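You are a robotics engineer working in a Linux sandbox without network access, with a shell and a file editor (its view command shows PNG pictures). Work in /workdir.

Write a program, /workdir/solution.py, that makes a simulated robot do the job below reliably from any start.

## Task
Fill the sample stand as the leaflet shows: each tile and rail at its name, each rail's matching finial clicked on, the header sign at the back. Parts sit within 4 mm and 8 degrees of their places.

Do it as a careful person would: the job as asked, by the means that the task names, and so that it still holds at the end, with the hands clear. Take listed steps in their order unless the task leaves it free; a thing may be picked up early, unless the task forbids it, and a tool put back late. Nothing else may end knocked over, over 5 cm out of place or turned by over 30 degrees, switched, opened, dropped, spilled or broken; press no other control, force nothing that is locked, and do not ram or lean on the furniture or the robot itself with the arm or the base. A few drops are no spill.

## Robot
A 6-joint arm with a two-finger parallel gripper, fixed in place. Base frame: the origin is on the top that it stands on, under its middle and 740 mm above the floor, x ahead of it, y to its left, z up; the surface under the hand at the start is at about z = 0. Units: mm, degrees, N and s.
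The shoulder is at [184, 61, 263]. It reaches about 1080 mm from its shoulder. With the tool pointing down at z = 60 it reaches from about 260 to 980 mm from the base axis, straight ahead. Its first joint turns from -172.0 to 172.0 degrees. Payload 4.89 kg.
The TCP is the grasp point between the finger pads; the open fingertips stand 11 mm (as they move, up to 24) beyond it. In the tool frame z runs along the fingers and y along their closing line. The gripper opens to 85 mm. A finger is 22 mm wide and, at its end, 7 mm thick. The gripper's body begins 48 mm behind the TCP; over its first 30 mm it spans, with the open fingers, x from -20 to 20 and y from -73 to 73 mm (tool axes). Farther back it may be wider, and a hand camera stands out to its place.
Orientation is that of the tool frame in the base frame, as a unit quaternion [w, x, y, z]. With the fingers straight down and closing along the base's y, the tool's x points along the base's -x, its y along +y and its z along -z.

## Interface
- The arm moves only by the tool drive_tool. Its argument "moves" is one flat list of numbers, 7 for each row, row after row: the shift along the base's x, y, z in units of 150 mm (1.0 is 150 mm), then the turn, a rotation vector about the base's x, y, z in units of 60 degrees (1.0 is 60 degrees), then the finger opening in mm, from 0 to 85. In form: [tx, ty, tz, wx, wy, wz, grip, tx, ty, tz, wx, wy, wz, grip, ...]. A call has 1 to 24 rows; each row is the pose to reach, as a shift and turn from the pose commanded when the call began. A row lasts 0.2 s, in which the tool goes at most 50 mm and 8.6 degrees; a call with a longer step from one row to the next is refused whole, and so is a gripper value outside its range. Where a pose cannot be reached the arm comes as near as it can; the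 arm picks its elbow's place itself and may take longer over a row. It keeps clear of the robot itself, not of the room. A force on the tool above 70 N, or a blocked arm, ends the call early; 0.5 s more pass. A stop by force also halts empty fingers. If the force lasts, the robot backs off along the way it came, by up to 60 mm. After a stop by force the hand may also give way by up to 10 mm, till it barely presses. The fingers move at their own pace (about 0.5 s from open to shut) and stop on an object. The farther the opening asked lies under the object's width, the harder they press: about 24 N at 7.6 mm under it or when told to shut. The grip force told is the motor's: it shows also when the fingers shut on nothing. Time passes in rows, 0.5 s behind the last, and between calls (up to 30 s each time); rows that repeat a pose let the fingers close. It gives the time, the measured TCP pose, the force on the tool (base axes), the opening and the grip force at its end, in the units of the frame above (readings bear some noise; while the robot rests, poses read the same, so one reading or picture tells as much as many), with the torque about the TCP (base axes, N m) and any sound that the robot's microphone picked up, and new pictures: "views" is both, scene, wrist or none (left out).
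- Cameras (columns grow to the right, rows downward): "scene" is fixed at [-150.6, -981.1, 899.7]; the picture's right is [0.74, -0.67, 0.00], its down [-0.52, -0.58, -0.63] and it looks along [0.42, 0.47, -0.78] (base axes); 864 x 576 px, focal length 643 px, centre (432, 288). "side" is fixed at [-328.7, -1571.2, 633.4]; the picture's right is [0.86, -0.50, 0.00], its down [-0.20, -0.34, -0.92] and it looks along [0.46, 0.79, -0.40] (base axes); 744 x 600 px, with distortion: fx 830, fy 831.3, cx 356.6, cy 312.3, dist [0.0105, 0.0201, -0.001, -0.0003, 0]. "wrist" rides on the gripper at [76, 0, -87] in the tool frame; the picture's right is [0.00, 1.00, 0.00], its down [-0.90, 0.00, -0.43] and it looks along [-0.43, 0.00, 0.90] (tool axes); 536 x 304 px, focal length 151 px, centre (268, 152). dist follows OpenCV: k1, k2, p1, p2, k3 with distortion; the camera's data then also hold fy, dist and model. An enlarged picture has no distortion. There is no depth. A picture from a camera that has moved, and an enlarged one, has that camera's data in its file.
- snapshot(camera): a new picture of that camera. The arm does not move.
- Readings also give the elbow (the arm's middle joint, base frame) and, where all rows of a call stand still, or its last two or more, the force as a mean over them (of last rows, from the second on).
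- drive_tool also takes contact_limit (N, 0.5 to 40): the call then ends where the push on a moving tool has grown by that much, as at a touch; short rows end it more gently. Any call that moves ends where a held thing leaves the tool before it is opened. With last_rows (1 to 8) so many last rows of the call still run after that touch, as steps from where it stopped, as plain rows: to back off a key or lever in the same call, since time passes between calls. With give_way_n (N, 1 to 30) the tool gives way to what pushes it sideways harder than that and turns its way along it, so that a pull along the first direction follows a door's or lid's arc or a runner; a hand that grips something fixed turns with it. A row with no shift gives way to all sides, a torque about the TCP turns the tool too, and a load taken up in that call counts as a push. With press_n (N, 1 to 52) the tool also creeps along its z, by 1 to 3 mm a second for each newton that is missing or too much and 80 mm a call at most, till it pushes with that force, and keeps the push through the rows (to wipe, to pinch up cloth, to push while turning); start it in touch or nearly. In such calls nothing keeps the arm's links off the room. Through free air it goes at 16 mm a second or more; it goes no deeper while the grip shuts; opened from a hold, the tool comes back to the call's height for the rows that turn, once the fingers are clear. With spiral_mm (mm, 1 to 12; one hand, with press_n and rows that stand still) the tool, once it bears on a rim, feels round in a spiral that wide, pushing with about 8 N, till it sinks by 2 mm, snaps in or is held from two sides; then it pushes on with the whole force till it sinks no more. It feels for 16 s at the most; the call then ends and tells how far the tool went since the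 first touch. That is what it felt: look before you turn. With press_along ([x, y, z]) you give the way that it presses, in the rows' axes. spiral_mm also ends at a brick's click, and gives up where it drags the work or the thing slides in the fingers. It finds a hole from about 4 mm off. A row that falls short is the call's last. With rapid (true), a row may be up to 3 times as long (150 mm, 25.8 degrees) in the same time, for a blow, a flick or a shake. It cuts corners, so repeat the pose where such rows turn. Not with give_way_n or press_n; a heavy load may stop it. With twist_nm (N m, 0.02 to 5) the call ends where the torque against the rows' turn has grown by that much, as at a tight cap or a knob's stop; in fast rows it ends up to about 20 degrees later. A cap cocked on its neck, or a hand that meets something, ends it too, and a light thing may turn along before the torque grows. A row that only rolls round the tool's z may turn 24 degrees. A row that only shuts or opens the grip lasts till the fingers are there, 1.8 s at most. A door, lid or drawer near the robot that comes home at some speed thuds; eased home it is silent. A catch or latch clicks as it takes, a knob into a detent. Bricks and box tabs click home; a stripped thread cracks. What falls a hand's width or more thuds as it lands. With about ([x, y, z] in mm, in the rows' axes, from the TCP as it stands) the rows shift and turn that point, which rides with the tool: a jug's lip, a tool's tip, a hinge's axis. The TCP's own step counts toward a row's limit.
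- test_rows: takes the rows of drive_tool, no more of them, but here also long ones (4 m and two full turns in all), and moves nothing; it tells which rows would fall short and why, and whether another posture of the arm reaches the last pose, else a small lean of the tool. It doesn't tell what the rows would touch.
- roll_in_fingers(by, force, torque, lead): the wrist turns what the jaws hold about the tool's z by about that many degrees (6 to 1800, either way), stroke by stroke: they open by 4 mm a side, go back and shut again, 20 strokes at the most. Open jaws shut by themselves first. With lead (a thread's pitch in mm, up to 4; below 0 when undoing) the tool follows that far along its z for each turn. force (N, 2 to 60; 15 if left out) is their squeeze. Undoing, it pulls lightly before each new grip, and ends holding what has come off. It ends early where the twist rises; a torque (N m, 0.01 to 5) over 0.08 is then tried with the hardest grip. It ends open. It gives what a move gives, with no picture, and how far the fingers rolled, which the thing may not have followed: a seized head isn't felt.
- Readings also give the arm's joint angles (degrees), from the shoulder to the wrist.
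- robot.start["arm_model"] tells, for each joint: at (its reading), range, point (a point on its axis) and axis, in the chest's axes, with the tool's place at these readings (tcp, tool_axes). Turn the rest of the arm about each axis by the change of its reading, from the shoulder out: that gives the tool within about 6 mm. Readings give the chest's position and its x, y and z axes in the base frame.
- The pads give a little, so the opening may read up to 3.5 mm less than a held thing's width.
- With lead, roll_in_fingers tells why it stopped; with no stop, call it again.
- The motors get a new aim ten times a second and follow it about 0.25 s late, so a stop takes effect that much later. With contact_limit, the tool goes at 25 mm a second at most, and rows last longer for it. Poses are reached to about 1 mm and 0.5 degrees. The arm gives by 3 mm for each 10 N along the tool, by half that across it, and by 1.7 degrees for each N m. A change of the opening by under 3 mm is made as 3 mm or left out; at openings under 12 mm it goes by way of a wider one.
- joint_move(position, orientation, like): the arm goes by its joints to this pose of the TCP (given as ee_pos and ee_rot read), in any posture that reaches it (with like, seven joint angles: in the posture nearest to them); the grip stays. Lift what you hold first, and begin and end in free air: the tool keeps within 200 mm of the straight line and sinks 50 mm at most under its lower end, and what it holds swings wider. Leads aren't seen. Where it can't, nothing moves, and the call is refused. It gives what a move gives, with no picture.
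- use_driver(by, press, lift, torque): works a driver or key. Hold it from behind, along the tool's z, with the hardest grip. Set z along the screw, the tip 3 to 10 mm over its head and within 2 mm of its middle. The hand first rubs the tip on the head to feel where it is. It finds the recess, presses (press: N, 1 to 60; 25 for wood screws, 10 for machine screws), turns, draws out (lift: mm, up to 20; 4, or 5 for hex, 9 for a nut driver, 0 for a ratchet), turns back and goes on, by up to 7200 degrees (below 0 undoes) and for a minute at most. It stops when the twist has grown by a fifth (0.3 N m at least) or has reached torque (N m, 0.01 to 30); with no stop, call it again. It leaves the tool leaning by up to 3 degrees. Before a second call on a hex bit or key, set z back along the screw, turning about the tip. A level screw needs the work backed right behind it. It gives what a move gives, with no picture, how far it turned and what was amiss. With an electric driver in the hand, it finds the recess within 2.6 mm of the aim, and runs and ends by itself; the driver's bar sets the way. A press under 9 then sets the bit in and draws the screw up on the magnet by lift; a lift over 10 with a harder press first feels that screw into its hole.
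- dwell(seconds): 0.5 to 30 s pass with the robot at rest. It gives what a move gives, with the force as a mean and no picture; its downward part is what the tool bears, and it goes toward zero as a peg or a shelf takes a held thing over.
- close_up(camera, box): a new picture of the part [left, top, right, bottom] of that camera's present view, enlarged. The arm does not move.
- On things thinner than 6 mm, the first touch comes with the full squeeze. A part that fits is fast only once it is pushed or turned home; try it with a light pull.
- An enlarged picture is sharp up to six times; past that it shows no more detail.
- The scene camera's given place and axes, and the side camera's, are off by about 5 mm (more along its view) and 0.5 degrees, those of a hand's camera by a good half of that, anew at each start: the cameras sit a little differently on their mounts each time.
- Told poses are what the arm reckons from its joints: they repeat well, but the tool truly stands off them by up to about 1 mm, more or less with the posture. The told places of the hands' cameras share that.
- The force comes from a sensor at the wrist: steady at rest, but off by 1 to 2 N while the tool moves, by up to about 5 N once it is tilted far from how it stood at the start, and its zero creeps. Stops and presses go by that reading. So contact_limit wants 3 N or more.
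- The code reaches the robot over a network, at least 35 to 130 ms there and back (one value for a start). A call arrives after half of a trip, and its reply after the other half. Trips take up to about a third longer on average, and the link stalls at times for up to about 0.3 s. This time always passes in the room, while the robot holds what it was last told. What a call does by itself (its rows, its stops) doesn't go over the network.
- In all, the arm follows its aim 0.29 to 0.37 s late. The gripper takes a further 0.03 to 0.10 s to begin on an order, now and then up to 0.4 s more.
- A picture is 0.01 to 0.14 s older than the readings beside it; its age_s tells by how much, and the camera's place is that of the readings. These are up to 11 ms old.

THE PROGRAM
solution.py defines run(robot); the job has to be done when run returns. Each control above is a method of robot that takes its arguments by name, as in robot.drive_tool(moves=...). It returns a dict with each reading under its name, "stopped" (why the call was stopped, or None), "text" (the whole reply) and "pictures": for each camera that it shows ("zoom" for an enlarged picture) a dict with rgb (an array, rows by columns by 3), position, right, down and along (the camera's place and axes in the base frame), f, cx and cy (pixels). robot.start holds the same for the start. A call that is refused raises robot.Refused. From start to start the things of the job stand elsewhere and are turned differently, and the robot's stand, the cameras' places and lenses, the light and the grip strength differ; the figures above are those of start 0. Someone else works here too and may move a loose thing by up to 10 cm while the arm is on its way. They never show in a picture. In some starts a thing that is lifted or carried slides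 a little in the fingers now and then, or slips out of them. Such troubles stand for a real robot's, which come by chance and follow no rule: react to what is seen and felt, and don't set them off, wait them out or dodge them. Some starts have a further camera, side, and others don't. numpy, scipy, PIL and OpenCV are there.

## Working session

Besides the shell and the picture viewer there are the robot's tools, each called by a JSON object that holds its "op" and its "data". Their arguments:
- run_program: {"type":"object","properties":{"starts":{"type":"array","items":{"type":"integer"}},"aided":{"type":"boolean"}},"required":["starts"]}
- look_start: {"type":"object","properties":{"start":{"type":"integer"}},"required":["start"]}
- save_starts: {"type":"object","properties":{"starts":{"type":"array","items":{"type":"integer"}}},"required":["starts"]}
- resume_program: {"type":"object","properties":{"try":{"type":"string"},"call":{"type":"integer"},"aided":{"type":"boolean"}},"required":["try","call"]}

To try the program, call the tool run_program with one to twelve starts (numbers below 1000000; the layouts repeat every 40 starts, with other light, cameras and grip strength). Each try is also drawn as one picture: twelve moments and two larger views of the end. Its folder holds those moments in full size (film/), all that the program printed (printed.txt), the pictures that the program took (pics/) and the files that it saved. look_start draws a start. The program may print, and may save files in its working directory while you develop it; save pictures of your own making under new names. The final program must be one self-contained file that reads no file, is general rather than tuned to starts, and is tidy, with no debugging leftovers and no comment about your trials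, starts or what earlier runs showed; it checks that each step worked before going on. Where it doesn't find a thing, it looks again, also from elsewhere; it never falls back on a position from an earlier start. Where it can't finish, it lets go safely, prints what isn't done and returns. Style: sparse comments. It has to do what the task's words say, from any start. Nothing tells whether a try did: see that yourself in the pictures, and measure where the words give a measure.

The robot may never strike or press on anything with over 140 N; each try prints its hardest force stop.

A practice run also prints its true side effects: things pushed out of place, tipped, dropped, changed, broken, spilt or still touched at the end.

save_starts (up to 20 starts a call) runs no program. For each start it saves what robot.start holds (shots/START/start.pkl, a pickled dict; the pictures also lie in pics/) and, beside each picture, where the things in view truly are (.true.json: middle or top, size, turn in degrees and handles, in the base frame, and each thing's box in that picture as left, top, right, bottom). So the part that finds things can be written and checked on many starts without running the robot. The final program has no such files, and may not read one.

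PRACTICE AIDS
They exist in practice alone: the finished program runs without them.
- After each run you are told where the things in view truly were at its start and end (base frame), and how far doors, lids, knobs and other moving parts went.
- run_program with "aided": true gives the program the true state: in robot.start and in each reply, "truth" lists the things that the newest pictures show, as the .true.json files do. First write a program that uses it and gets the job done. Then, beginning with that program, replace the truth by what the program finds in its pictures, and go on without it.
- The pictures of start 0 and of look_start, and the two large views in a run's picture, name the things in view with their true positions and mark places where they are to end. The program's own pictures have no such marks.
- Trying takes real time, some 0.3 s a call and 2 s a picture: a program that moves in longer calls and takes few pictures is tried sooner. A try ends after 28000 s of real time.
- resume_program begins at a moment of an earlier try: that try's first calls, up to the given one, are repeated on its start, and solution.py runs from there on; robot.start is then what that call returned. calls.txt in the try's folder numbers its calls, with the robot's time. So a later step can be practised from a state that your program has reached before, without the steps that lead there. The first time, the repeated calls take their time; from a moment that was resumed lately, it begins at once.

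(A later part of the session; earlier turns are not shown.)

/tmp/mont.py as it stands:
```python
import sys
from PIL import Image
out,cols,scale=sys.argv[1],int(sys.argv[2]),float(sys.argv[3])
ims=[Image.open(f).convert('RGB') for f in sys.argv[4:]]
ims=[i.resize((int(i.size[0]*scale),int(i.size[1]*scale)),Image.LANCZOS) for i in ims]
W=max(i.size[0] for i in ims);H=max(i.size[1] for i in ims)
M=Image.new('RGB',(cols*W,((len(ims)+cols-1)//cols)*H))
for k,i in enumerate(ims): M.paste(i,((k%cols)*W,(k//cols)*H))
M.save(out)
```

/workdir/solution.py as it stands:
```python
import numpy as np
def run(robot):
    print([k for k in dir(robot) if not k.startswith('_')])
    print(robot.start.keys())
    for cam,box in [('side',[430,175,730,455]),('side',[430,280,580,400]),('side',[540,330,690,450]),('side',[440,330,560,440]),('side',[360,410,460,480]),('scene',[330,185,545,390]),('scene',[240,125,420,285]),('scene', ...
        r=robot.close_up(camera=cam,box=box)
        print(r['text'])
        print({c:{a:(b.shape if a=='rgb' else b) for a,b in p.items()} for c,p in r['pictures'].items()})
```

View /tmp/a.png

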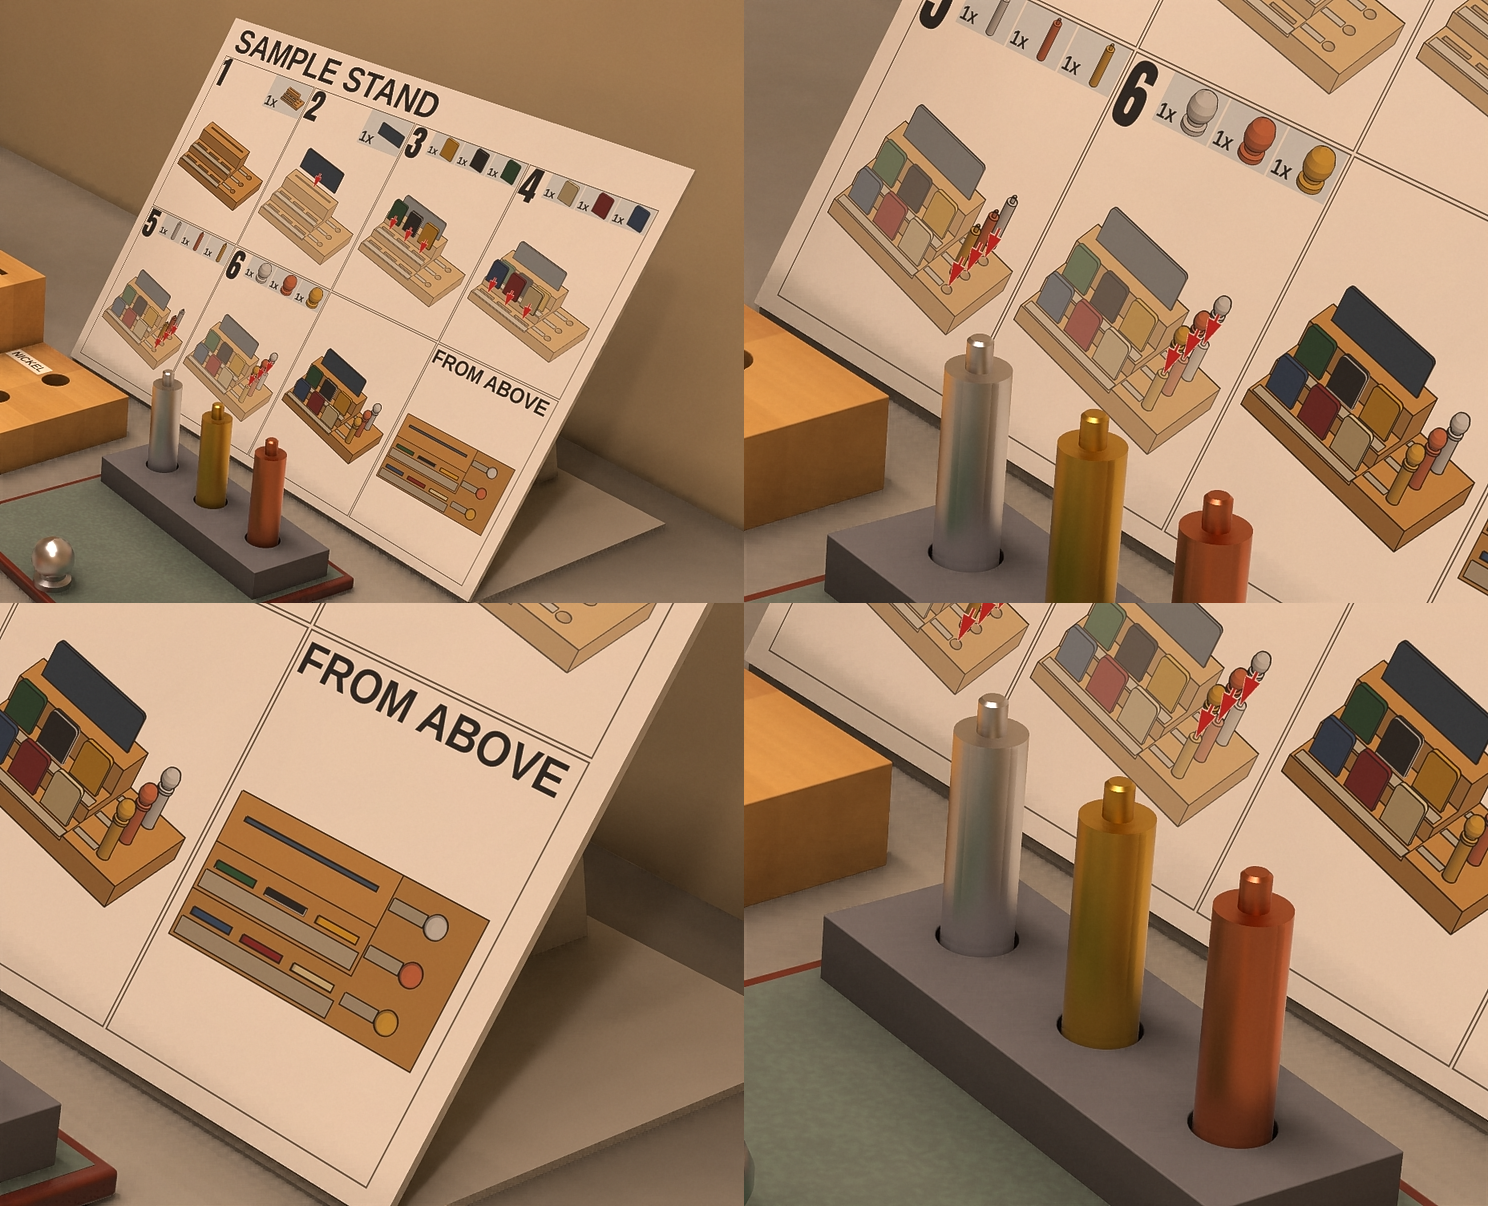

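View /tmp/b.png

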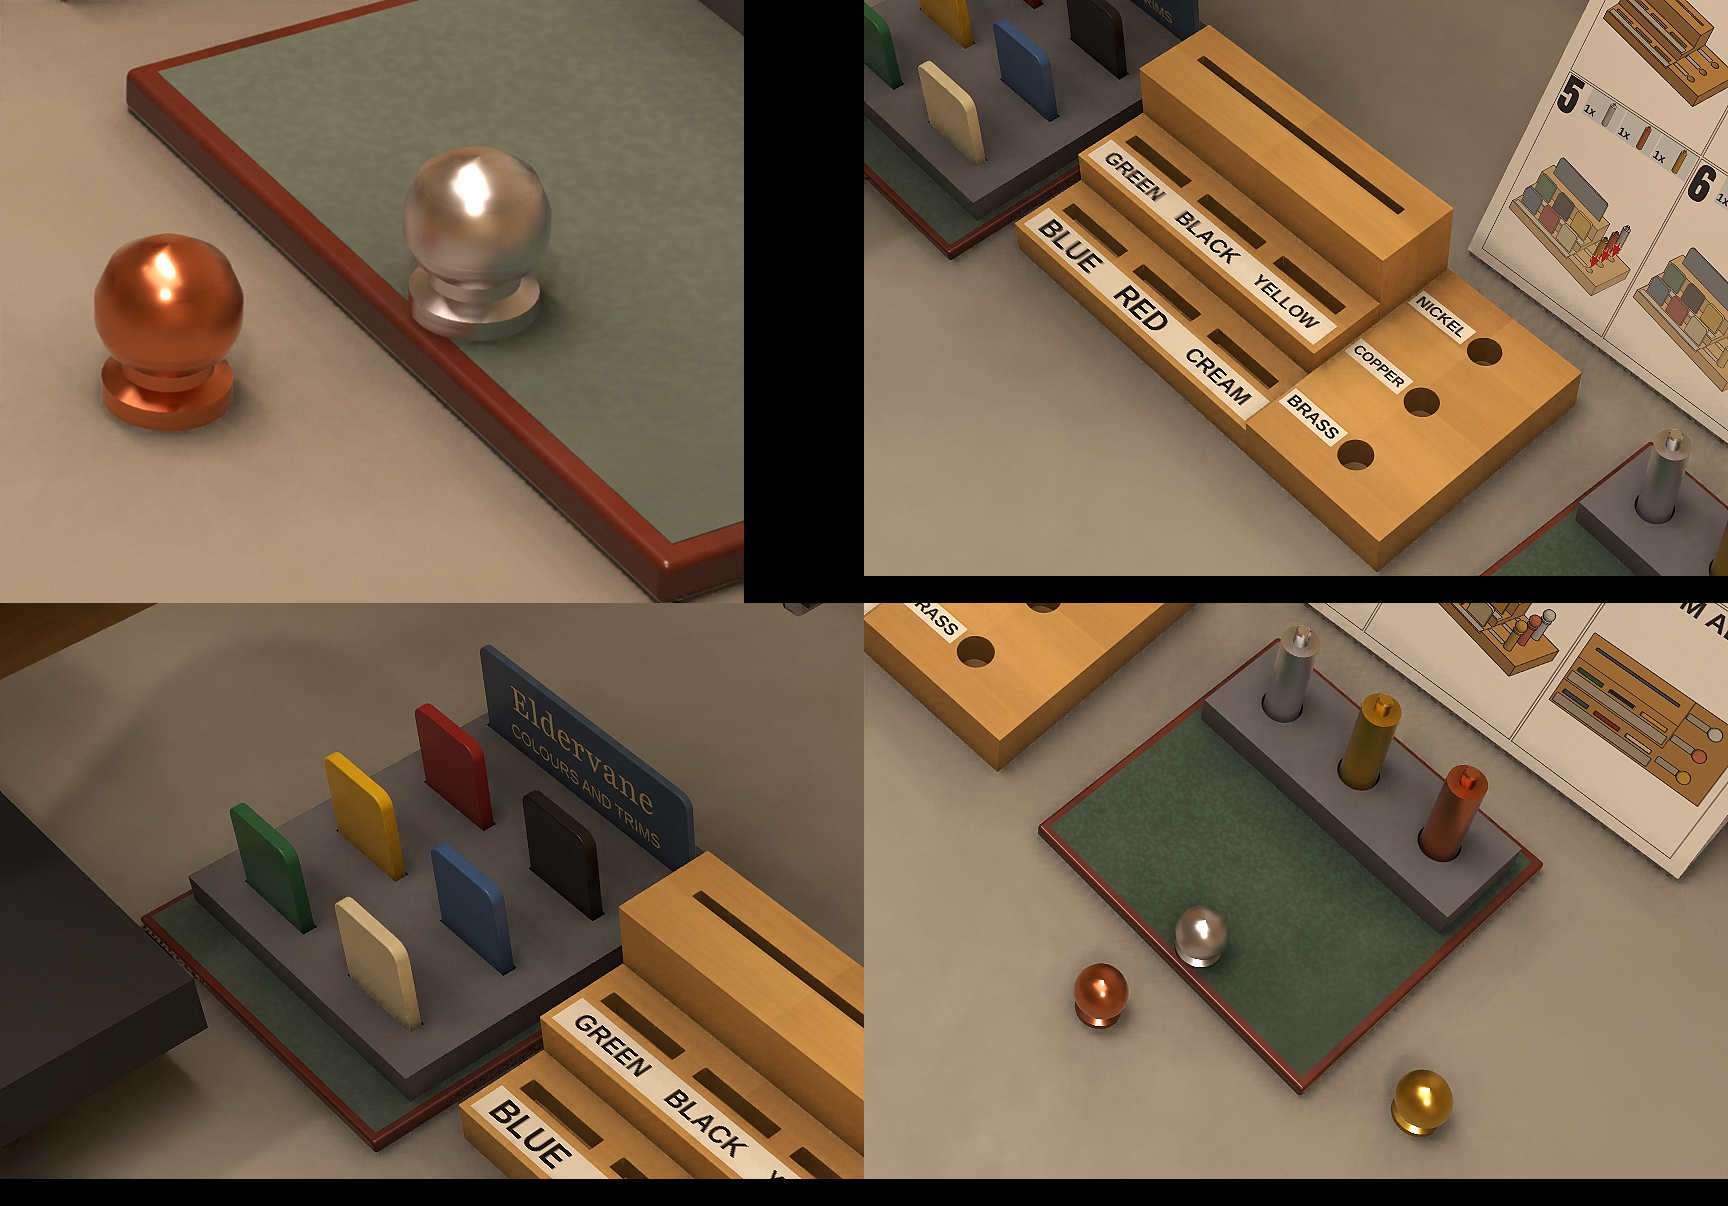

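```bash
mkdir -p /workdir/dev && cd /workdir && cat > dev/base.py <<'E'
import numpy as np, cv2, pickle
from scipy.spatial.transform import Rotation as Rot

def down(head, lean=0.0, side=0.0):
    R = Rot.from_euler('z', head, degrees=True) * Rot.from_euler('y', 180 - lean, degrees=True) * Rot.from_euler('x', side, degrees=True)
    return R.as_matrix()

class Arm:
    def __init__(s, robot):
        s.robot = robot; s.take(robot.start); s.grip = min(85., s.r['opening']); s.log=[]
    def take(s, r):
        s.r = r; s.p = np.array(r['ee_pos'], float)
        s.R = Rot.from_quat(r['ee_rot'], scalar_first=True).as_matrix()
        return r
    def rows(s, p, R, step=40., turn=7.):
        d = np.asarray(p, float) - s.p; w = Rot.from_matrix(R @ s.R.T).as_rotvec(degrees=True)
        n = int(max(1, np.ceil(np.linalg.norm(d) / step), np.ceil(np.linalg.norm(w) / turn)))
        return [[*(d * k / n / 150), *(w * k / n / 60), s.grip] for k in range(1, n + 1)]
    def move(s, p, R=None, grip=None, step=40., turn=7., hold=1, **kw):
        R = s.R if R is None else R
        if grip is not None: s.grip = grip
        while True:
            rows = s.rows(p, R, step, turn); last = len(rows) + hold <= 24
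            rows = (rows + rows[-1:] * hold)[:24]
            r = s.take(s.robot.drive_tool(moves=[float(v) for q in rows for v in q], **kw))
            if last or r['stopped']: return r
    def err(s, p, R):
        return np.round(np.asarray(p) - s.p, 2), np.round(Rot.from_matrix(R @ s.R.T).as_rotvec(degrees=True), 2)
    def zoom(s, pt, k, cam='wrist'):
        if cam == 'wrist':
            q = s.R.T @ (np.asarray(pt, float) - s.p) - [76, 0, -87]
            z = q @ [-.431, 0, .902]; u = 268 + 151.3 * q[1] / z; v = 152 + 151.3 * (q @ [-.902, 0, -.431]) / z; W, H = 536, 304
        else:
            c = s.robot.start['pictures'][cam]; q = np.asarray(pt, float) - c['position']; z = q @ c['along']
            u = c['cx'] + c['f'] * (q @ c['right']) / z; v = c['cy'] + c['f'] * (q @ c['down']) / z; H, W = c['rgb'].shape[:2]
        w, h = W / k / 2, H / k / 2
        u = np.clip(u, w, W - w); v = np.clip(v, h, H - h)
        r = s.robot.close_up(camera=cam, box=[float(x) for x in (u - w, v - h, u + w, v + h)])
        pic = r['pictures']['zoom']; pic.update(p=s.p.copy(), R=s.R.copy(), cam=cam)
        s.log.append(pic)
        return pic
    def snap(s, cam='wrist'):
        r = s.robot.snapshot(camera=cam)
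        pic = r['pictures'][cam]; pic.update(p=s.p.copy(), R=s.R.copy(), cam=cam)
        s.log.append(pic)
        return pic
    def aim(s, pt, dist, R):
        c = np.asarray(pt, float) - dist * (R @ [-.431, 0, .902])
        return c - R @ [76, 0, -87]
E
cat > dev/e1.py <<'E'
def run(robot):
    a = Arm(robot)
    for pt, dist, head, lean, k in [((520,-300,45),420,-90,0,2),((520,-300,45),380,-90,-22,1.8),((520,-300,45),380,0,0,1.5),((520,-300,45),380,-180,0,1.5),
                               ((570,-300,60),280,-90,0,2),((420,-300,35),280,-90,0,2),((420,-300,35),280,-180,-10,2),((570,-300,60),280,-180,0,2),
                               ((800,-320,50),380,-90,0,1.8),((800,-320,50),380,0,0,1.8),((230,-340,50),320,-90,0,1.8),((230,-340,50),320,-150,0,1.8)]:
        R = down(head, lean); p = a.aim(pt, dist, R)
        if abs(a.err(p,R)[1][2])>120: a.move(a.p,down(-90))
        r = a.move(p, R)
        print(p.round(), a.err(p, R), r['stopped'], r['joint angles'], r['force'])
        r = a.move(p, R); print('   ', a.err(p, R))
        a.zoom(pt, k)
    print(r['text'])
    print(robot.test_rows(moves=[0,0,0,0,0,0,85, 0,1,-1,0,0,0,85,0,2,-1,0,0,0,85]))
    a.snap()
    pickle.dump(a.log, open('log.pkl','wb'))
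E
cat dev/base.py dev/e1.py > solution.py
```

```text
(no output)
```

{"op": "run_program", "data": {"starts": [6], "aided": true}}

```text
start 6: the program ran to its end; ended at 56 s after 39 calls; force stops 0; side effects: none; picture: runs/004_start6/film.png
truly, at the start (base frame, mm): sample stand middle [520.0, -300.0, 45.0], turned -180.0 degrees; blue enamel tile middle [770.0, -328.0, 47.0], turned -177.0 degrees; red enamel tile middle [869.0, -383.0, 47.0], turned -177.0 degrees; cream enamel tile middle [767.0, -268.0, 47.0], turned -177.0 degrees; green enamel tile middle [863.0, -264.0, 47.0], turned -177.0 degrees; black enamel tile middle [773.0, -388.0, 47.0], turned -177.0 degrees; yellow enamel tile middle [866.0, -323.0, 47.0], turned -177.0 degrees; header sign middle [823.0, -441.0, 49.0], turned -177.0 degrees; brass rail sample middle [230.0, -370.0, 56.0], turned -180.0 degrees; copper rail sample middle [175.0, -370.0, 56.0], turned -180.0 degrees; nickel rail sample middle [285.0, -370.0, 56.0], turned -180.0 degrees; brass finial middle [175.0, -275.0, 25.0], turned 0.0 degrees; copper finial middle [302.0, -236.0, 25.0], turned 0.0 degrees; nickel finial middle [297.0, -179.0, 16.0], turned 121.0 degrees; stand leaflet middle [250.0, -575.0, 133.0], turned 180.0 degrees; rail board middle [230.0, -320.0, 15.0], turned -180.0 degrees
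truly, at the end (base frame, mm): sample stand middle [520.0, -300.0, 45.0], turned -180.0 degrees; blue enamel tile middle [770.0, -328.0, 47.0], turned -177.0 degrees; red enamel tile middle [869.0, -383.0, 47.0], turned -177.0 degrees; cream enamel tile middle [767.0, -268.0, 47.0], turned -177.0 degrees; green enamel tile middle [863.0, -264.0, 47.0], turned -177.0 degrees; black enamel tile middle [773.0, -388.0, 47.0], turned -177.0 degrees; yellow enamel tile middle [866.0, -323.0, 47.0], turned -177.0 degrees; header sign middle [823.0, -441.0, 49.0], turned -177.0 degrees; brass rail sample middle [230.0, -370.0, 56.0], turned -180.0 degrees; copper rail sample middle [175.0, -370.0, 56.0], turned -180.0 degrees; nickel rail sample middle [285.0, -370.0, 56.0], turned -180.0 degrees; brass finial middle [175.0, -275.0, 25.0], turned 0.0 degrees; copper finial middle [302.0, -236.0, 25.0], turned 0.0 degrees; nickel finial middle [297.0, -179.0, 16.0], turned 121.0 degrees; rail board middle [230.0, -320.0, 15.0], turned -180.0 degrees; stand leaflet middle [250.0, -575.0, 133.0], turned 180.0 degrees
hes the last pose)", 'would fall short': "row 3 (row 3: the arm would meet the robot's body; short by 130.0 mm and 0.0 degrees; another posture of the arm reaches the last pose)", 'truth': [{'name': 'sample stand', 'centre': [520.0, -300.0, 45.0], 'size': [330.0, 170.0, 90.0], 'yaw': -180.0, 'tilt': 0, 'foot_top_z': [0.0, 90.0]}, {'name': 'blue enamel tile', 'centre': [770.0, -328.0, 47.0], 'size': [54.0, 8.0, 72.0], 'yaw': -177.0, 'tilt': 0, 'foot_top_z': [11.0, 83.0]}, {'name': 'red enamel tile', 'centre': [869.0, -383.0, 47.0], 'size': [54.0, 8.0, 72.0], 'yaw': -177.0, 'tilt': 0, 'foot_top_z': [11.0, 83.0]}, {'name': 'cream enamel tile', 'centre': [767.0, -268.0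, 47.0], 'size': [54.0, 8.0, 72.0], 'yaw': -177.0, 'tilt': 0, 'foot_top_z': [11.0, 83.0]}, {'name': 'green enamel tile', 'centre': [863.0, -264.0, 47.0], 'size': [54.0, 8.0, 72.0], 'yaw': -177.0, 'tilt': 0, 'foot_top_z': [11.0, 83.0]}, {'name': 'black enamel tile', 'centre': [773.0, -388.0, 47.0], 'size': [54.0, 8.0, 72.0], 'yaw': -177.0, 'tilt': 0, 'foot_top_z': [11.0, 83.0]}, {'name': 'yellow enamel tile', 'centre': [866.0, -323.0, 47.0], 'size': [54.0, 8.0, 72.0], 'yaw': -177.0, 'tilt': 0, 'foot_top_z': [11.0, 83.0]}, {'name': 'header sign', 'centre': [823.0, -441.0, 49.0], 'size': [180.0, 5.0, 75.0], 'yaw': -177.0, 'tilt': 0, 'foot_top_z': [11.0, 86.0]}, {'name': 'brass rail sample', 'centre': [230.0, -370.0, 56.0], 'size': [20.0, 20.0, 90.0], 'yaw': -180.0, 'tilt': 0, 'foot_top_z': [11.0, 101.0]}, {'name': 'copper rail sample', 'centre': [175.0, -370.0, 56.0], 'size': [20.0, 20.0, 90.0], 'yaw': -180.0, 'tilt': 0, 'foot_top_z': [11.0, 101.0]}, {'name': 'nickel rail sample', 'centre': [285.0, -370.0, 56.0], 'size': [20.0, 20.0, 90.0], 'yaw': -180.0, 'tilt': 0, 'foot_top_z': [11.0, 101.0]}, {'name': 'brass finial', 'centre': [175.0, -275.0, 25.0], 'size': [27.0, 27.0, 32.0], 'yaw': 0.0, 'tilt': 0, 'foot_top_z': [9.0, 41.0]}, {'name': 'copper finial', 'centre': [302.0, -236.0, 25.0], 'size': [27.0, 27.0, 32.0], 'yaw': 0.0, 'tilt': 0, 'foot_top_z': [9.0, 41.0]}, {'name': 'nickel finial', 'centre': [297.0, -179.0, 16.0], 'size': [27.0, 27.0, 32.0], 'yaw': 121.0, 'tilt': 0, 'foot_top_z': [0.0, 32.0]}, {'name': 'rail board', 'centre': [230.0, -320.0, 15.0], 'size': [190.0, 190.0, 29.0], 'yaw': -180.0, 'tilt': 0, 'foot_top_z': [0.0, 29.0]}, {'name': 'stand leaflet', 'centre': [250.0, -575.0, 133.0], 'size': [420.0, 193.0, 265.0], 'yaw': 180.0, 'tilt': 0, 'foot_top_z': [0.0,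 265.0]}], 'pictures': {}}
```

```bash
cd /workdir && R=runs/004_start6; ls $R; cut -c1-400 $R/printed.txt; python3 /tmp/mont.py /tmp/a.png 3 1 $R/pics/*zoom*.png $R/pics/0[1-9]*wrist.png
```

```text
calls.txt
film
film.png
log.pkl
pics
printed.txt
solution.py
[ 520. -195.  337.] (array([ 0.4 , -0.28, -0.06]), array([0.24, 0.08, 0.  ])) None [-38.5, 0.5, 0.0, 105.7, 106.4, 90.1, 51.5] [-0.5, -0.2, -0.3]
    (array([-0.3 ,  0.52, -0.26]), array([-0.24, -0.24, -0.08]))
[ 520. -314.  315.] (array([0.5 , 0.18, 0.42]), array([-0.02, -0.03,  0.16])) None [-54.1, 16.8, 0.0, 87.9, 86.7, 77.2, 34.1] [-0.9, 0.2, -0.5]
    (array([-0.4 , -0.92, -0.48]), array([0.06, 0.05, 0.17]))
[ 432. -300.  301.] (array([0.52, 0.3 , 0.36]), array([ 0.11,  0.23, -0.34])) None [-55.2, -0.8, 0.0, 112.6, 112.0, 89.9, -55.6] [-0.3, 0.1, 0.0]
    (array([-0.58,  0.1 , -0.54]), array([-0.34, -0.23,  0.23]))
[ 608. -300.  301.] (array([0.48, 0.4 , 0.06]), array([ 0.  , -0.23, -0.11])) None [-41.1, 19.0, 0.0, 89.2, 108.0, 90.1, 138.8] [-0.2, -0.1, 0.0]
    (array([-0.62, -0.4 ,  0.06]), array([ 0.  , -0.23, -0.11]))
[ 570. -255.  226.] (array([ 0.5 ,  0.18, -0.54]), array([-0.16, -0.16,  0.16])) None [-40.2, 16.3, 0.0, 104.7, 120.8, 90.0, 50.0] [-0.1, -0.1, 0.1]
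    (array([-0.6 , -0.12,  0.66]), array([-0.08,  0.4 , -0.08]))
[ 420. -255.  201.] (array([-0.2 , -0.12, -0.54]), array([-0.16, -0.16, -0.08])) None [-53.0, 2.0, 0.0, 126.5, 128.2, 90.0, 36.9] [0.3, 0.2, -0.5]
    (array([ 0.1 , -0.32, -0.34]), array([0.16, 0.  , 0.4 ]))
[ 435. -300.  206.] (array([0.35, 0.5 , 0.2 ]), array([ 0.25, -0.02, -0.21])) None [-59.4, 3.8, 0.0, 126.3, 135.4, 81.5, 120.8] [0.1, 0.1, 0.0]
    (array([-0.65,  0.1 ,  0.4 ]), array([-0.21, -0.36, -0.25]))
[ 615. -300.  226.] (array([ 0.08, -0.9 , -0.34]), array([-0.11,  0.46,  0.34])) None [-40.8, 23.4, 0.0, 94.9, 118.6, 89.7, 139.5] [0.1, -0.2, -0.3]
    (array([ 0.28,  0.4 , -0.84]), array([ 0.23,  0.11, -0.23]))
[ 800. -232.  306.] (array([-0.1 ,  0.18,  0.96]), array([ 0.41, -0.24,  0.32])) None [-27.2, 40.2, 0.0, 55.7, 96.0, 90.5, 63.1] [0.4, -0.4, -0.2]
    (array([ 0.2 ,  0.08, -0.14]), array([-0.49, -0.  , -0.16]))
[ 712. -320.  306.] (array([-0.18, -0.1 ,  0.06]), array([-0.23,  0.23, -0.23])) None [-36.8, 32.6, 0.0, 68.3, 100.8, 89.7, -37.0] [0.0, -0.1, -0.3]
    (array([0.52, 0.5 , 0.06]), array([ 0.11, -0.23,  0.34]))
[ 230. -278.  252.] (array([-0.6 , -0.68,  0.14]), array([ 0.24,  0.08, -0.16])) None [-82.8, -22.2, 0.0, 136.9, 114.9, 89.9, 7.0] [0.2, -0.3, -0.2]
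    (array([ 0.3 , -0.08,  0.24]), array([ 0.16,  0.  , -0.16]))
[ 284. -309.  252.] (array([ 0.12,  0.76, -0.16]), array([0.08, 0.14, 0.09])) None [-74.8, -12.0, 0.0, 130.2, 118.2, 89.9, 75.3] [-0.5, -0.1, -0.4]
    (array([-0.28, -0.44, -0.16]), array([-0.3 , -0.2 ,  0.09]))
clock: 55.6
ee_pos: [283.9, -308.6, 251.8]
ee_rot: [-0.003, 0.966, 0.258, -0.001]
force: [-0.1, -0.3, -0.2]
moment: [0.04, 0.01, -0.01]
opening: 85.1
finger_force: 0.0
joint angles: [-74.6, -11.9, 0.0, 129.9, 117.7, 90.1, 75.5]
elbow: [43.0, 86.1, 678.9]
joints allow a turn about the tool's z of: [100.0, -250.0]
chest position: [0.1, 0.1, 263.0]
chest axes: [[1.0, 0.0, 0.0], [0.0, 1.0, 0.0], [0.0, 0.0, 1.0]]
{'stopped': None, 'text': "would fall short: row 3 (row 3: the arm would meet the robot's body; short by 130.0 mm and 0.0 degrees; another posture of the arm reaches the last pose)", 'would fall short': "row 3 (row 3: the arm would meet the robot's body; short by 130.0 mm and 0.0 degrees; another posture of the arm reaches the last pose)", 'truth': [{'name': 'sample stand', 'centre': [520.0, -300.
```

View /tmp/a.png

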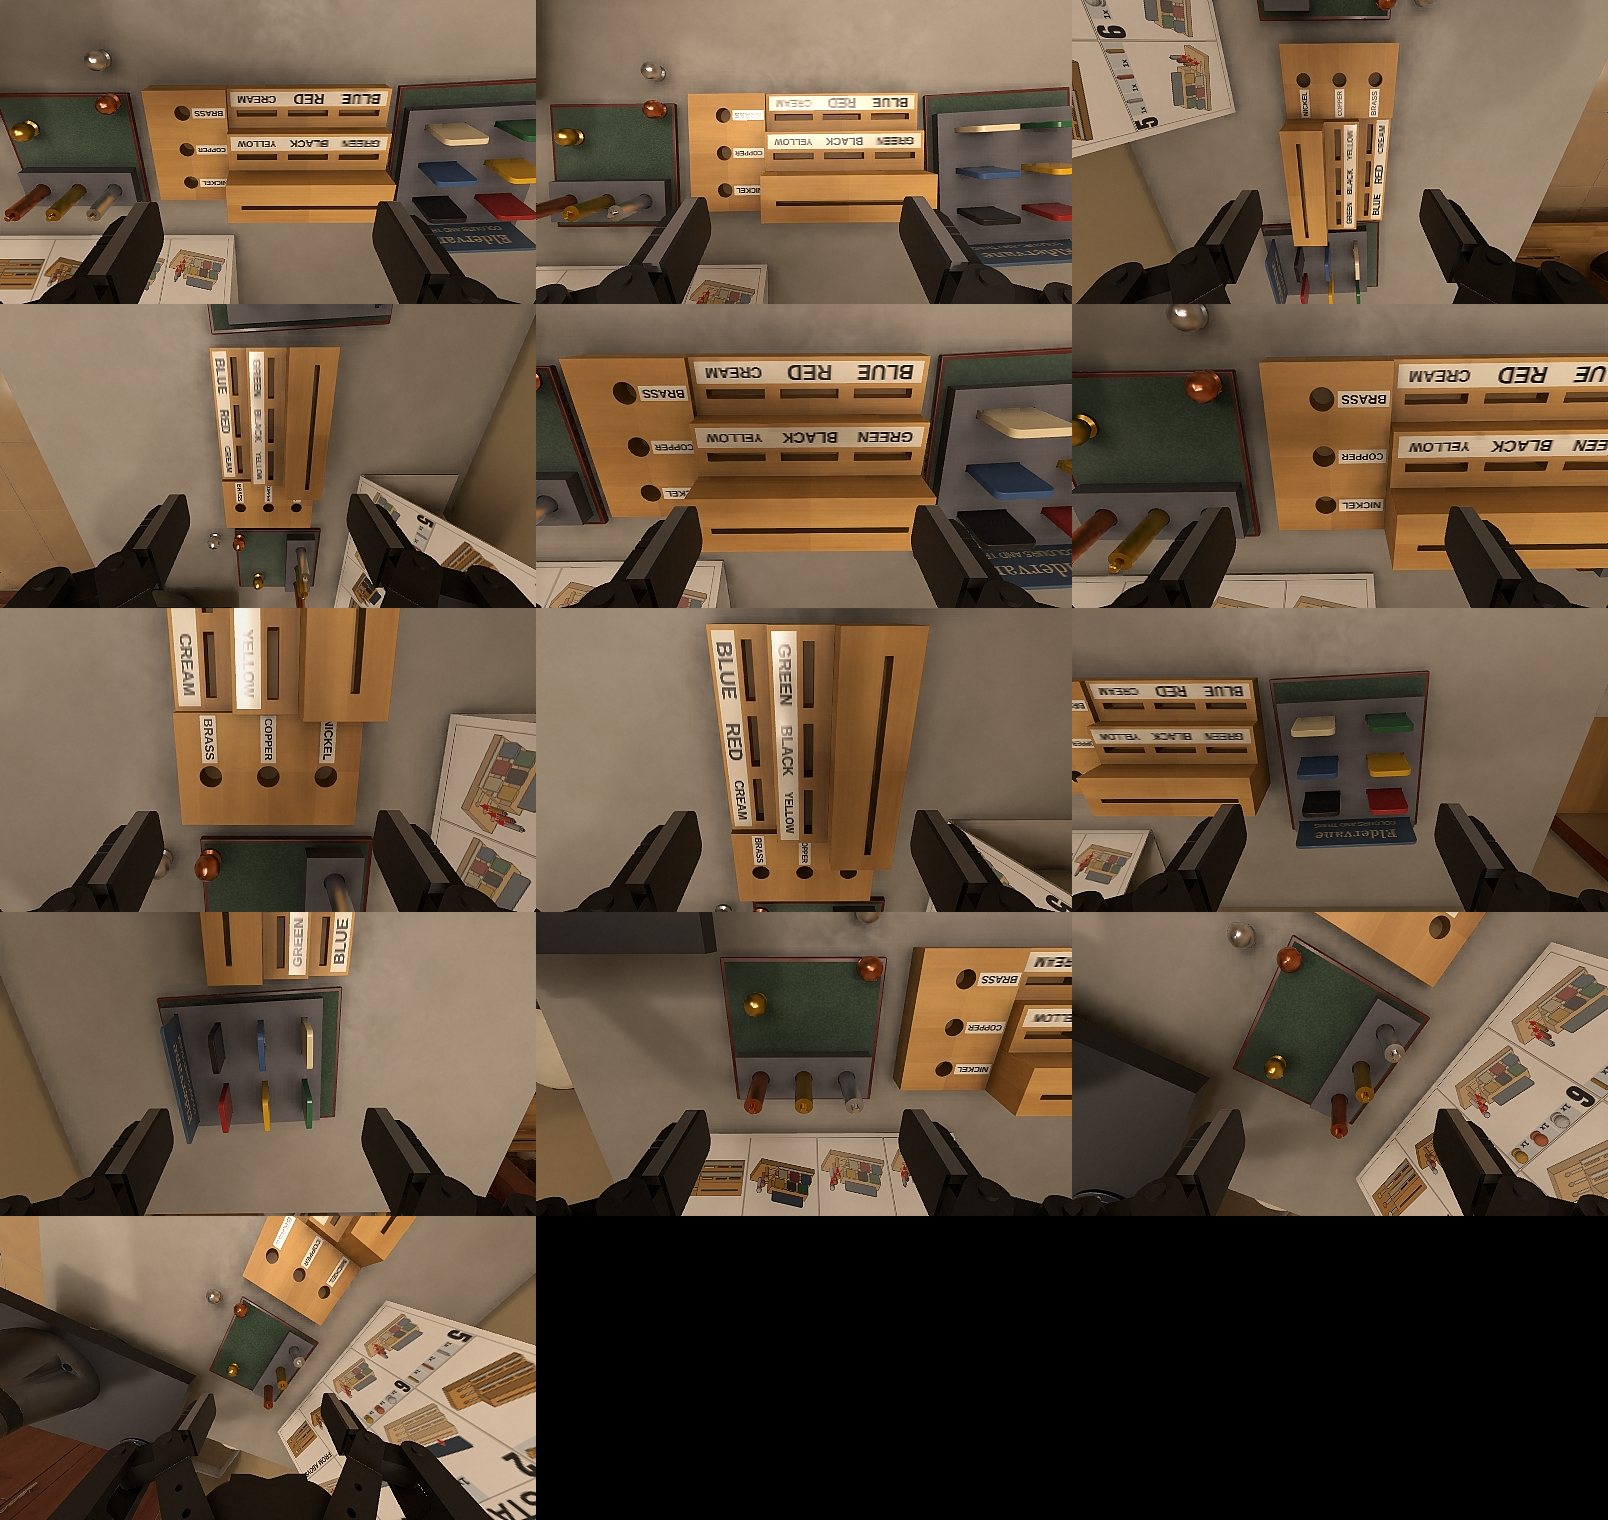

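```bash
cd /workdir && cat > dev/e2.py <<'E'
def run(robot):
    a = Arm(robot)
    R=down(0)
    a.move([600,-150,200],R)
    def d(m,n=1,**k):
        r=a.take(robot.drive_tool(moves=([m[0]/150,m[1]/150,m[2]/150,0,0,0,a.grip])*n,**k)); print(m,n,r['ee_pos'],r['ee_rot'],r['clock'],r['force'],r['opening'])
    for i in range(4): d([0,0,0])
    print(robot.dwell(seconds=1)['ee_pos'])
    for i in range(6): d([0.3,0,0])
    for i in range(6): d([-0.3,0,0])
    for i in range(3): d([0,20,0]); d([0,-20,0])
    for i in range(3): d([0,20,0],4); d([0,-20,0],4)
    for i in range(5): d([0,0,-.5])
    for g in (85,50,27,8,0):
        a.grip=g; d([0,0,0],3); a.snap(); a.zoom(a.p+[0,0,50],4,'scene'); a.zoom(a.p+[0,0,50],5,'side')
    a.move(a.p,down(90)); a.zoom(a.p+[0,0,50],4,'scene'); a.zoom(a.p+[0,0,50],5,'side')
    pickle.dump(a.log, open('log.pkl','wb'))
E
cat dev/base.py dev/e2.py > solution.py
```

```text
(no output)
```

{"op": "run_program", "data": {"starts": [6]}}

```text
start 6: the program ran to its end; ended at 53 s after 58 calls; force stops 0; side effects: none; picture: runs/005_start6/film.png
truly, at the start (base frame, mm): sample stand middle [520.0, -300.0, 45.0], turned -180.0 degrees; blue enamel tile middle [770.0, -328.0, 47.0], turned -177.0 degrees; red enamel tile middle [869.0, -383.0, 47.0], turned -177.0 degrees; cream enamel tile middle [767.0, -268.0, 47.0], turned -177.0 degrees; green enamel tile middle [863.0, -264.0, 47.0], turned -177.0 degrees; black enamel tile middle [773.0, -388.0, 47.0], turned -177.0 degrees; yellow enamel tile middle [866.0, -323.0, 47.0], turned -177.0 degrees; header sign middle [823.0, -441.0, 49.0], turned -177.0 degrees; brass rail sample middle [230.0, -370.0, 56.0], turned -180.0 degrees; copper rail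 sample middle [175.0, -370.0, 56.0], turned -180.0 degrees; nickel rail sample middle [285.0, -370.0, 56.0], turned -180.0 degrees; brass finial middle [175.0, -275.0, 25.0], turned 0.0 degrees; copper finial middle [302.0, -236.0, 25.0], turned 0.0 degrees; nickel finial middle [297.0, -179.0, 16.0], turned 121.0 degrees; stand leaflet middle [250.0, -575.0, 133.0], turned 180.0 degrees; rail board middle [230.0, -320.0, 15.0], turned -180.0 degrees
truly, at the end (base frame, mm): sample stand middle [520.0, -300.0, 45.0], turned -180.0 degrees; blue enamel tile middle [770.0, -328.0, 47.0], turned -177.0 degrees; red enamel tile middle [869.0, -383.0, 47.0], turned -177.0 degrees; cream enamel tile middle [767.0, -268.0, 47.0], turned -177.0 degrees; green enamel tile middle [863.0, -264.0, 47.0], turned -177.0 degrees; black enamel tile middle [773.0, -388.0, 47.0], turned -177.0 degrees; yellow enamel tile middle [866.0, -323.0, 47.0], turned -177.0 degrees; header sign middle [823.0, -441.0, 49.0], turned -177.0 degrees; brass rail sample middle [230.0, -370.0, 56.0], turned -180.0 degrees; copper rail sample middle [175.0, -370.0, 56.0], turned -180.0 degrees; nickel rail sample middle [285.0, -370.0, 56.0], turned -180.0 degrees; brass finial middle [175.0, -275.0, 25.0], turned 0.0 degrees; copper finial middle [302.0, -236.0, 25.0], turned 0.0 degrees; nickel finial middle [297.0, -179.0, 16.0], turned 121.0 degrees; tile board middle [818.0, -341.0, 14.0], turned -177.0 degrees
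1, 1.0, -0.001] 14.8 [-0.2, 0.0, 0.2] 85.1
[-0.3, 0, 0] 1 [600.5, -150.0, 200.2] [0.0, -0.001, 1.0, -0.001] 15.8 [-0.3, -0.3, 0.1] 85.1
[-0.3, 0, 0] 1 [600.5, -150.0, 200.2] [0.0, -0.001, 1.0, -0.001] 16.7 [0.0, -0.1, -0.2] 85.1
[-0.3, 0, 0] 1 [600.5, -150.0, 200.2] [0.0, -0.001, 1.0, -0.001] 17.6 [0.0, -0.3, 0.0] 85.1
[-0.3, 0, 0] 1 [600.5, -150.0, 200.2] [0.0, -0.001, 1.0, -0.001] 18.6 [0.0, -0.2, 0.2] 85.1
[-0.3, 0, 0] 1 [599.7, -150.4, 200.3] [0.0, -0.001, 1.0, -0.001] 19.5 [-0.1, -0.1, 0.0] 85.1
[0, 20, 0] 1 [599.6, -129.8, 199.8] [0.0, -0.001, 1.0, -0.002] 20.5 [0.2, -0.6, -0.2] 85.1
[0, -20, 0] 1 [599.9, -149.6, 200.6] [0.0, -0.002, 1.0, -0.001] 21.4 [0.1, 0.2, -0.3] 85.1
[0, 20, 0] 1 [599.8, -129.9, 199.9] [0.0, -0.001, 1.0, -0.002] 22.4 [-0.3, 0.1, -0.1] 85.1
[0, -20, 0] 1 [600.2, -149.7, 200.4] [0.0, -0.002, 1.0, -0.001] 23.3 [0.2, 0.1, -0.3] 85.1
[0, 20, 0] 1 [599.5, -130.0, 199.9] [0.0, -0.001, 1.0, -0.002] 24.3 [0.3, -0.3, -0.1] 85.1
[0, -20, 0] 1 [600.3, -150.1, 200.4] [0.0, -0.002, 1.0, -0.001] 25.2 [0.4, 0.0, -0.2] 85.1
[0, 20, 0] 4 [600.0, -130.3, 199.9] [0.0, -0.001, 1.0, -0.001] 26.8 [0.2, -0.2, -0.2] 85.1
[0, -20, 0] 4 [599.5, -149.9, 200.2] [0.0, -0.002, 1.0, -0.001] 28.3 [0.2, 0.0, 0.1] 85.1
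[0, 20, 0] 4 [599.4, -130.4, 200.0] [0.0, -0.001, 1.0, -0.001] 29.9 [-0.2, -0.1, 0.2] 85.1
[0, -20, 0] 4 [599.8, -150.0, 200.4] [0.0, -0.001, 1.0, -0.001] 31.4 [-0.2, -0.1, 0.1] 85.1
[0, 20, 0] 4 [599.7, -129.8, 200.1] [0.0, -0.001, 1.0, -0.001] 32.9 [0.2, 0.0, 0.2] 85.1
[0, -20, 0] 4 [599.6, -149.9, 200.2] [0.0, -0.002, 1.0, -0.001] 34.5 [-0.3, 0.0, 0.3] 85.1
[0, 0, -0.5] 1 [599.6, -149.9, 200.2] [0.0, -0.002, 1.0, -0.001] 35.4 [-0.4, 0.0, 0.1] 85.1
[0, 0, -0.5] 1 [599.9, -149.8, 199.1] [0.0, -0.001, 1.0, -0.001] 36.4 [0.0, 0.3, -0.1] 85.1
[0, 0, -0.5] 1 [599.9, -149.8, 199.2] [0.0, -0.001, 1.0, -0.001] 37.3 [-0.1, -0.1, -0.2] 85.1
[0, 0, -0.5] 1 [599.6, -149.9, 198.0] [0.0, -0.001, 1.0, -0.001] 38.3 [0.0, 0.1, 0.1] 85.1
[0, 0, -0.5] 1 [599.6, -149.9, 198.1] [0.0, -0.001, 1.0, -0.001] 39.2 [0.0, 0.2, 0.0] 85.1
[0, 0, 0] 3 [599.6, -149.9, 198.1] [0.0, -0.001, 1.0, -0.001] 40.6 [0.1, -0.1, 0.1] 85.1
[0, 0, 0] 3 [599.6, -149.9, 198.1] [0.0, -0.001, 1.0, -0.001] 42.5 [-0.1, 0.0, 0.1] 50.2
[0, 0, 0] 3 [599.6, -149.9, 198.1] [0.0, -0.001, 1.0, -0.001] 44.5 [-0.2, 0.1, -0.3] 27.4
[0, 0, 0] 3 [599.6, -149.9, 198.1] [0.0, -0.001, 1.0, -0.001] 46.5 [0.0, -0.1, 0.0] 8.4
[0, 0, 0] 3 [599.6, -149.9, 198.1] [0.0, -0.001, 1.0, -0.001] 48.5 [-0.2, 0.1, 0.0] 0.0
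```

```bash
cd /workdir && R=runs/005_start6; head -14 $R/printed.txt; Z=($R/pics/*zoom*.png); W=($R/pics/*wrist.png); python3 /tmp/mont.py /tmp/a.png 4 0.55 ${Z[0]} ${Z[1]} ${Z[4]} ${Z[5]} ${Z[6]} ${Z[7]} ${Z[10]} ${Z[11]} ${W[1]} ${W[3]} ${W[4]} ${W[5]}
```

```text
[0, 0, 0] 1 [599.8, -150.5, 200.3] [0.0, -0.001, 1.0, -0.001] 3.7 [-0.4, -0.5, 0.3] 85.1
[0, 0, 0] 1 [599.8, -150.5, 200.3] [0.0, -0.001, 1.0, -0.001] 4.6 [-0.3, -0.4, 0.2] 85.1
[0, 0, 0] 1 [599.8, -150.5, 200.3] [0.0, -0.001, 1.0, -0.001] 5.6 [-0.3, -0.1, 0.0] 85.1
[0, 0, 0] 1 [599.8, -150.5, 200.3] [0.0, -0.001, 1.0, -0.001] 6.5 [-0.3, -0.8, 0.1] 85.1
[599.8, -150.5, 200.3]
[0.3, 0, 0] 1 [599.8, -150.5, 200.3] [0.0, -0.001, 1.0, -0.001] 9.1 [0.0, -0.6, 0.3] 85.1
[0.3, 0, 0] 1 [600.7, -149.9, 200.3] [0.0, -0.001, 1.0, -0.001] 10.1 [-0.3, -0.3, 0.0] 85.1
[0.3, 0, 0] 1 [600.6, -149.9, 200.2] [0.0, -0.001, 1.0, -0.001] 11.0 [-0.3, -0.7, 0.1] 85.1
[0.3, 0, 0] 1 [600.6, -149.9, 200.3] [0.0, -0.001, 1.0, -0.001] 12.0 [-0.2, -0.6, 0.3] 85.1
[0.3, 0, 0] 1 [600.6, -149.9, 200.2] [0.0, -0.001, 1.0, -0.001] 12.9 [-0.3, -0.2, -0.3] 85.1
[0.3, 0, 0] 1 [602.0, -150.0, 200.3] [0.0, -0.001, 1.0, -0.001] 13.9 [-0.6, -0.1, 0.1] 85.1
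[-0.3, 0, 0] 1 [601.9, -150.1, 200.4] [0.0, -0.001, 1.0, -0.001] 14.8 [-0.2, 0.0, 0.2] 85.1
[-0.3, 0, 0] 1 [600.5, -150.0, 200.2] [0.0, -0.001, 1.0, -0.001] 15.8 [-0.3, -0.3, 0.1] 85.1
[-0.3, 0, 0] 1 [600.5, -150.0, 200.2] [0.0, -0.001, 1.0, -0.001] 16.7 [0.0, -0.1, -0.2] 85.1
```

View /tmp/a.png

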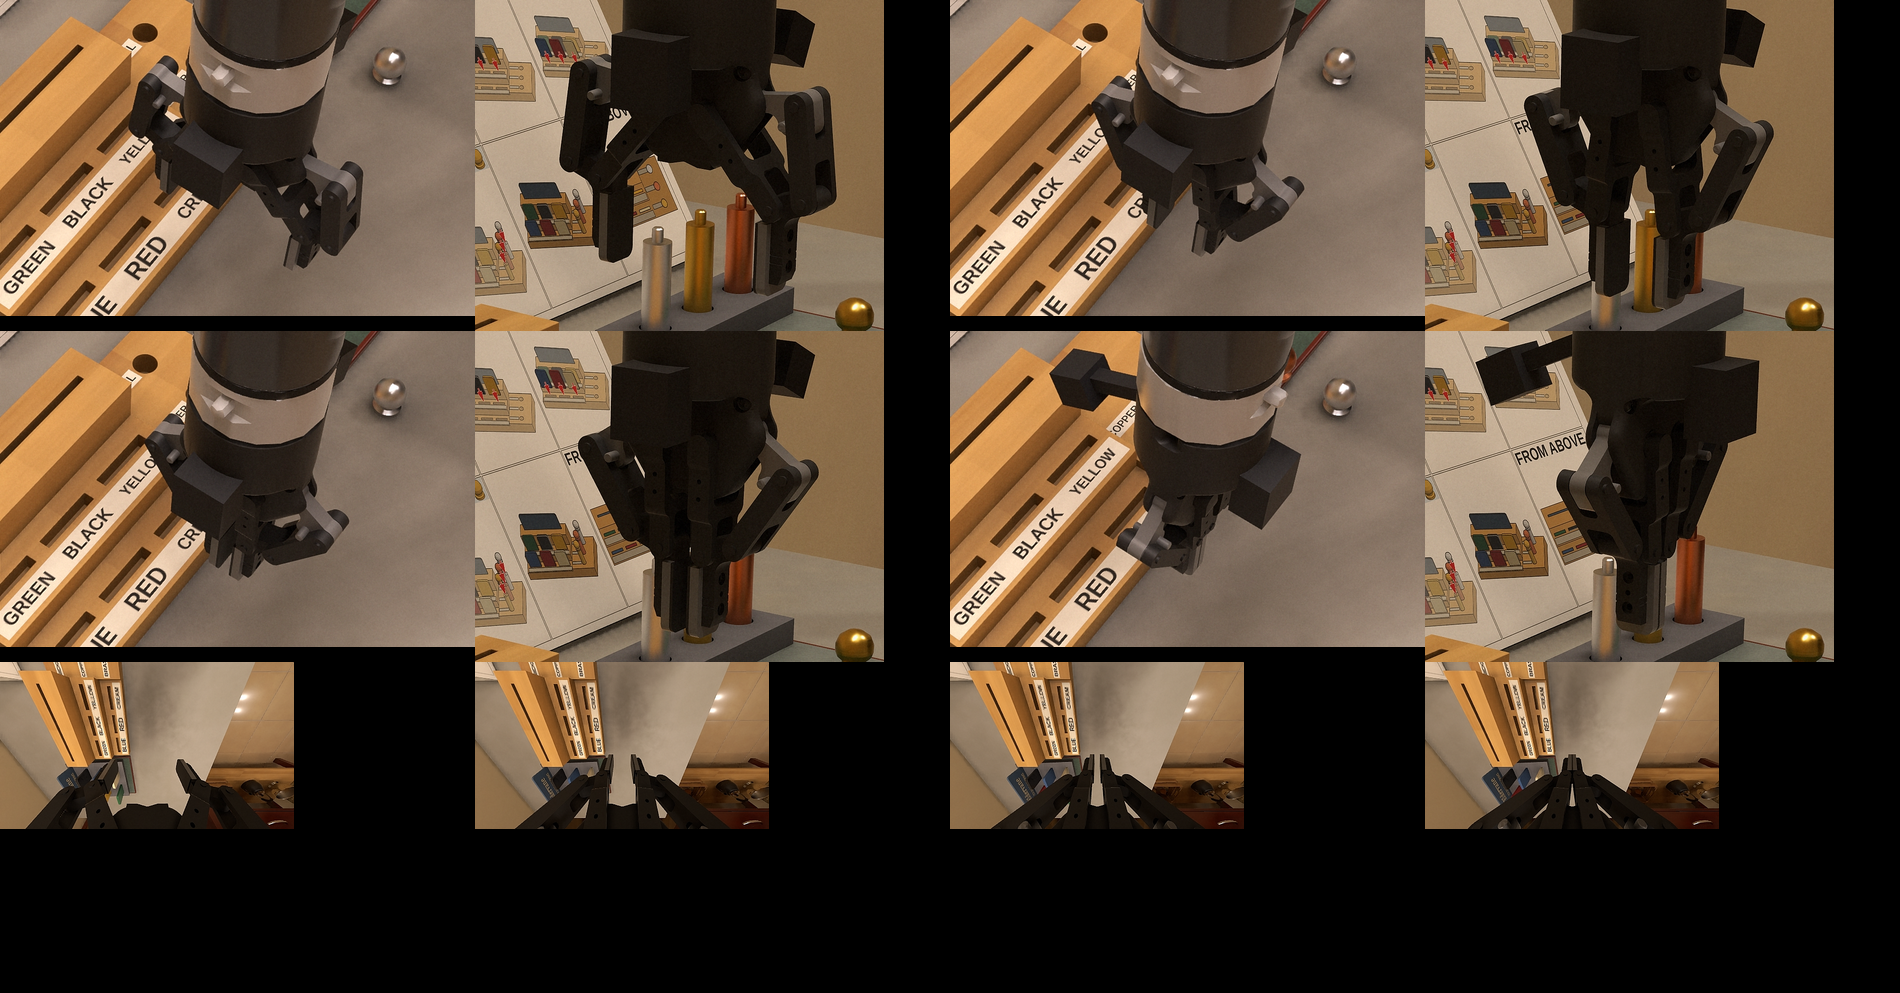

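```bash
cd /workdir && cat > dev/util.py <<'E'
import numpy as np, cv2, pickle
def proj(c,P):
    q=np.asarray(P,float)-c['position']; z=q@c['along']
    return np.stack([c['cx']+c['f']*(q@c['right'])/z, c['cy']+c['f']*(q@c['down'])/z],-1)
def rect(c,org,yaw,z,ur,vr,s=3,grid=10):
    a=np.radians(yaw);U=np.array([np.cos(a),np.sin(a),0]);V=np.array([-np.sin(a),np.cos(a),0])
    u,v=np.meshgrid(np.arange(ur[0],ur[1],1/s),np.arange(vr[1],vr[0],-1/s))
    P=np.array([org[0],org[1],z])+u[...,None]*U+v[...,None]*V
    m=(proj(c,P)-0.5).astype(np.float32)
    im=cv2.remap(c['rgb'],m[...,0],m[...,1],cv2.INTER_CUBIC)
    if grid:
        for k in range(ur[0],ur[1],grid):
            for l in range(vr[0],vr[1],grid):
                im[min(int((vr[1]-l)*s),im.shape[0]-1),int((k-ur[0])*s)]=(0,255,255)
            if k%20==0: cv2.putText(im,str(k),(int((k-ur[0])*s)-8,10),0,.33,(0,255,255))
        for l in range(vr[0],vr[1],grid):
            if l%20==0: cv2.putText(im,str(l),(0,int((vr[1]-l)*s)+3),0,.33,(0,255,255))
    return im
def save(n,im): cv2.imwrite(n,im[...,::-1])
E
python3 - <<'E'
import sys; sys.path.insert(0,'dev')
from util import *
L=pickle.load(open('runs/004_start6/log.pkl','rb'))
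print(L[0]['right'],L[0]['down'],L[0]['along'],L[0]['position'],L[0]['p'],L[0]['f'],L[0]['cx'],L[0]['cy'])
A=rect(L[4],(520,-300),180,30,(-180,180),(-100,100),2.5)
B=rect(L[1],(520,-300),180,30,(-180,180),(-100,100),2.5)
C=rect(L[7],(520,-300),180,55,(-180,180),(-100,100),2.5)
D=rect(L[1],(520,-300),180,55,(-180,180),(-100,100),2.5)
E=rect(L[4],(520,-300),180,90,(-180,180),(-100,100),2.5)
F=rect(L[7],(520,-300),180,90,(-180,180),(-100,100),2.5)
save('/tmp/a.png',np.vstack([np.hstack([A,B]),np.hstack([C,D]),np.hstack([E,F])]))
E
```

```text
[ 1.      0.0019 -0.0027] [ 0.0028 -0.9045  0.4266] [-0.0016 -0.4266 -0.9045] [ 519.6 -118.8  424.9] [ 520.3 -195.5  337.1] 302.6 267.4 151.4
```

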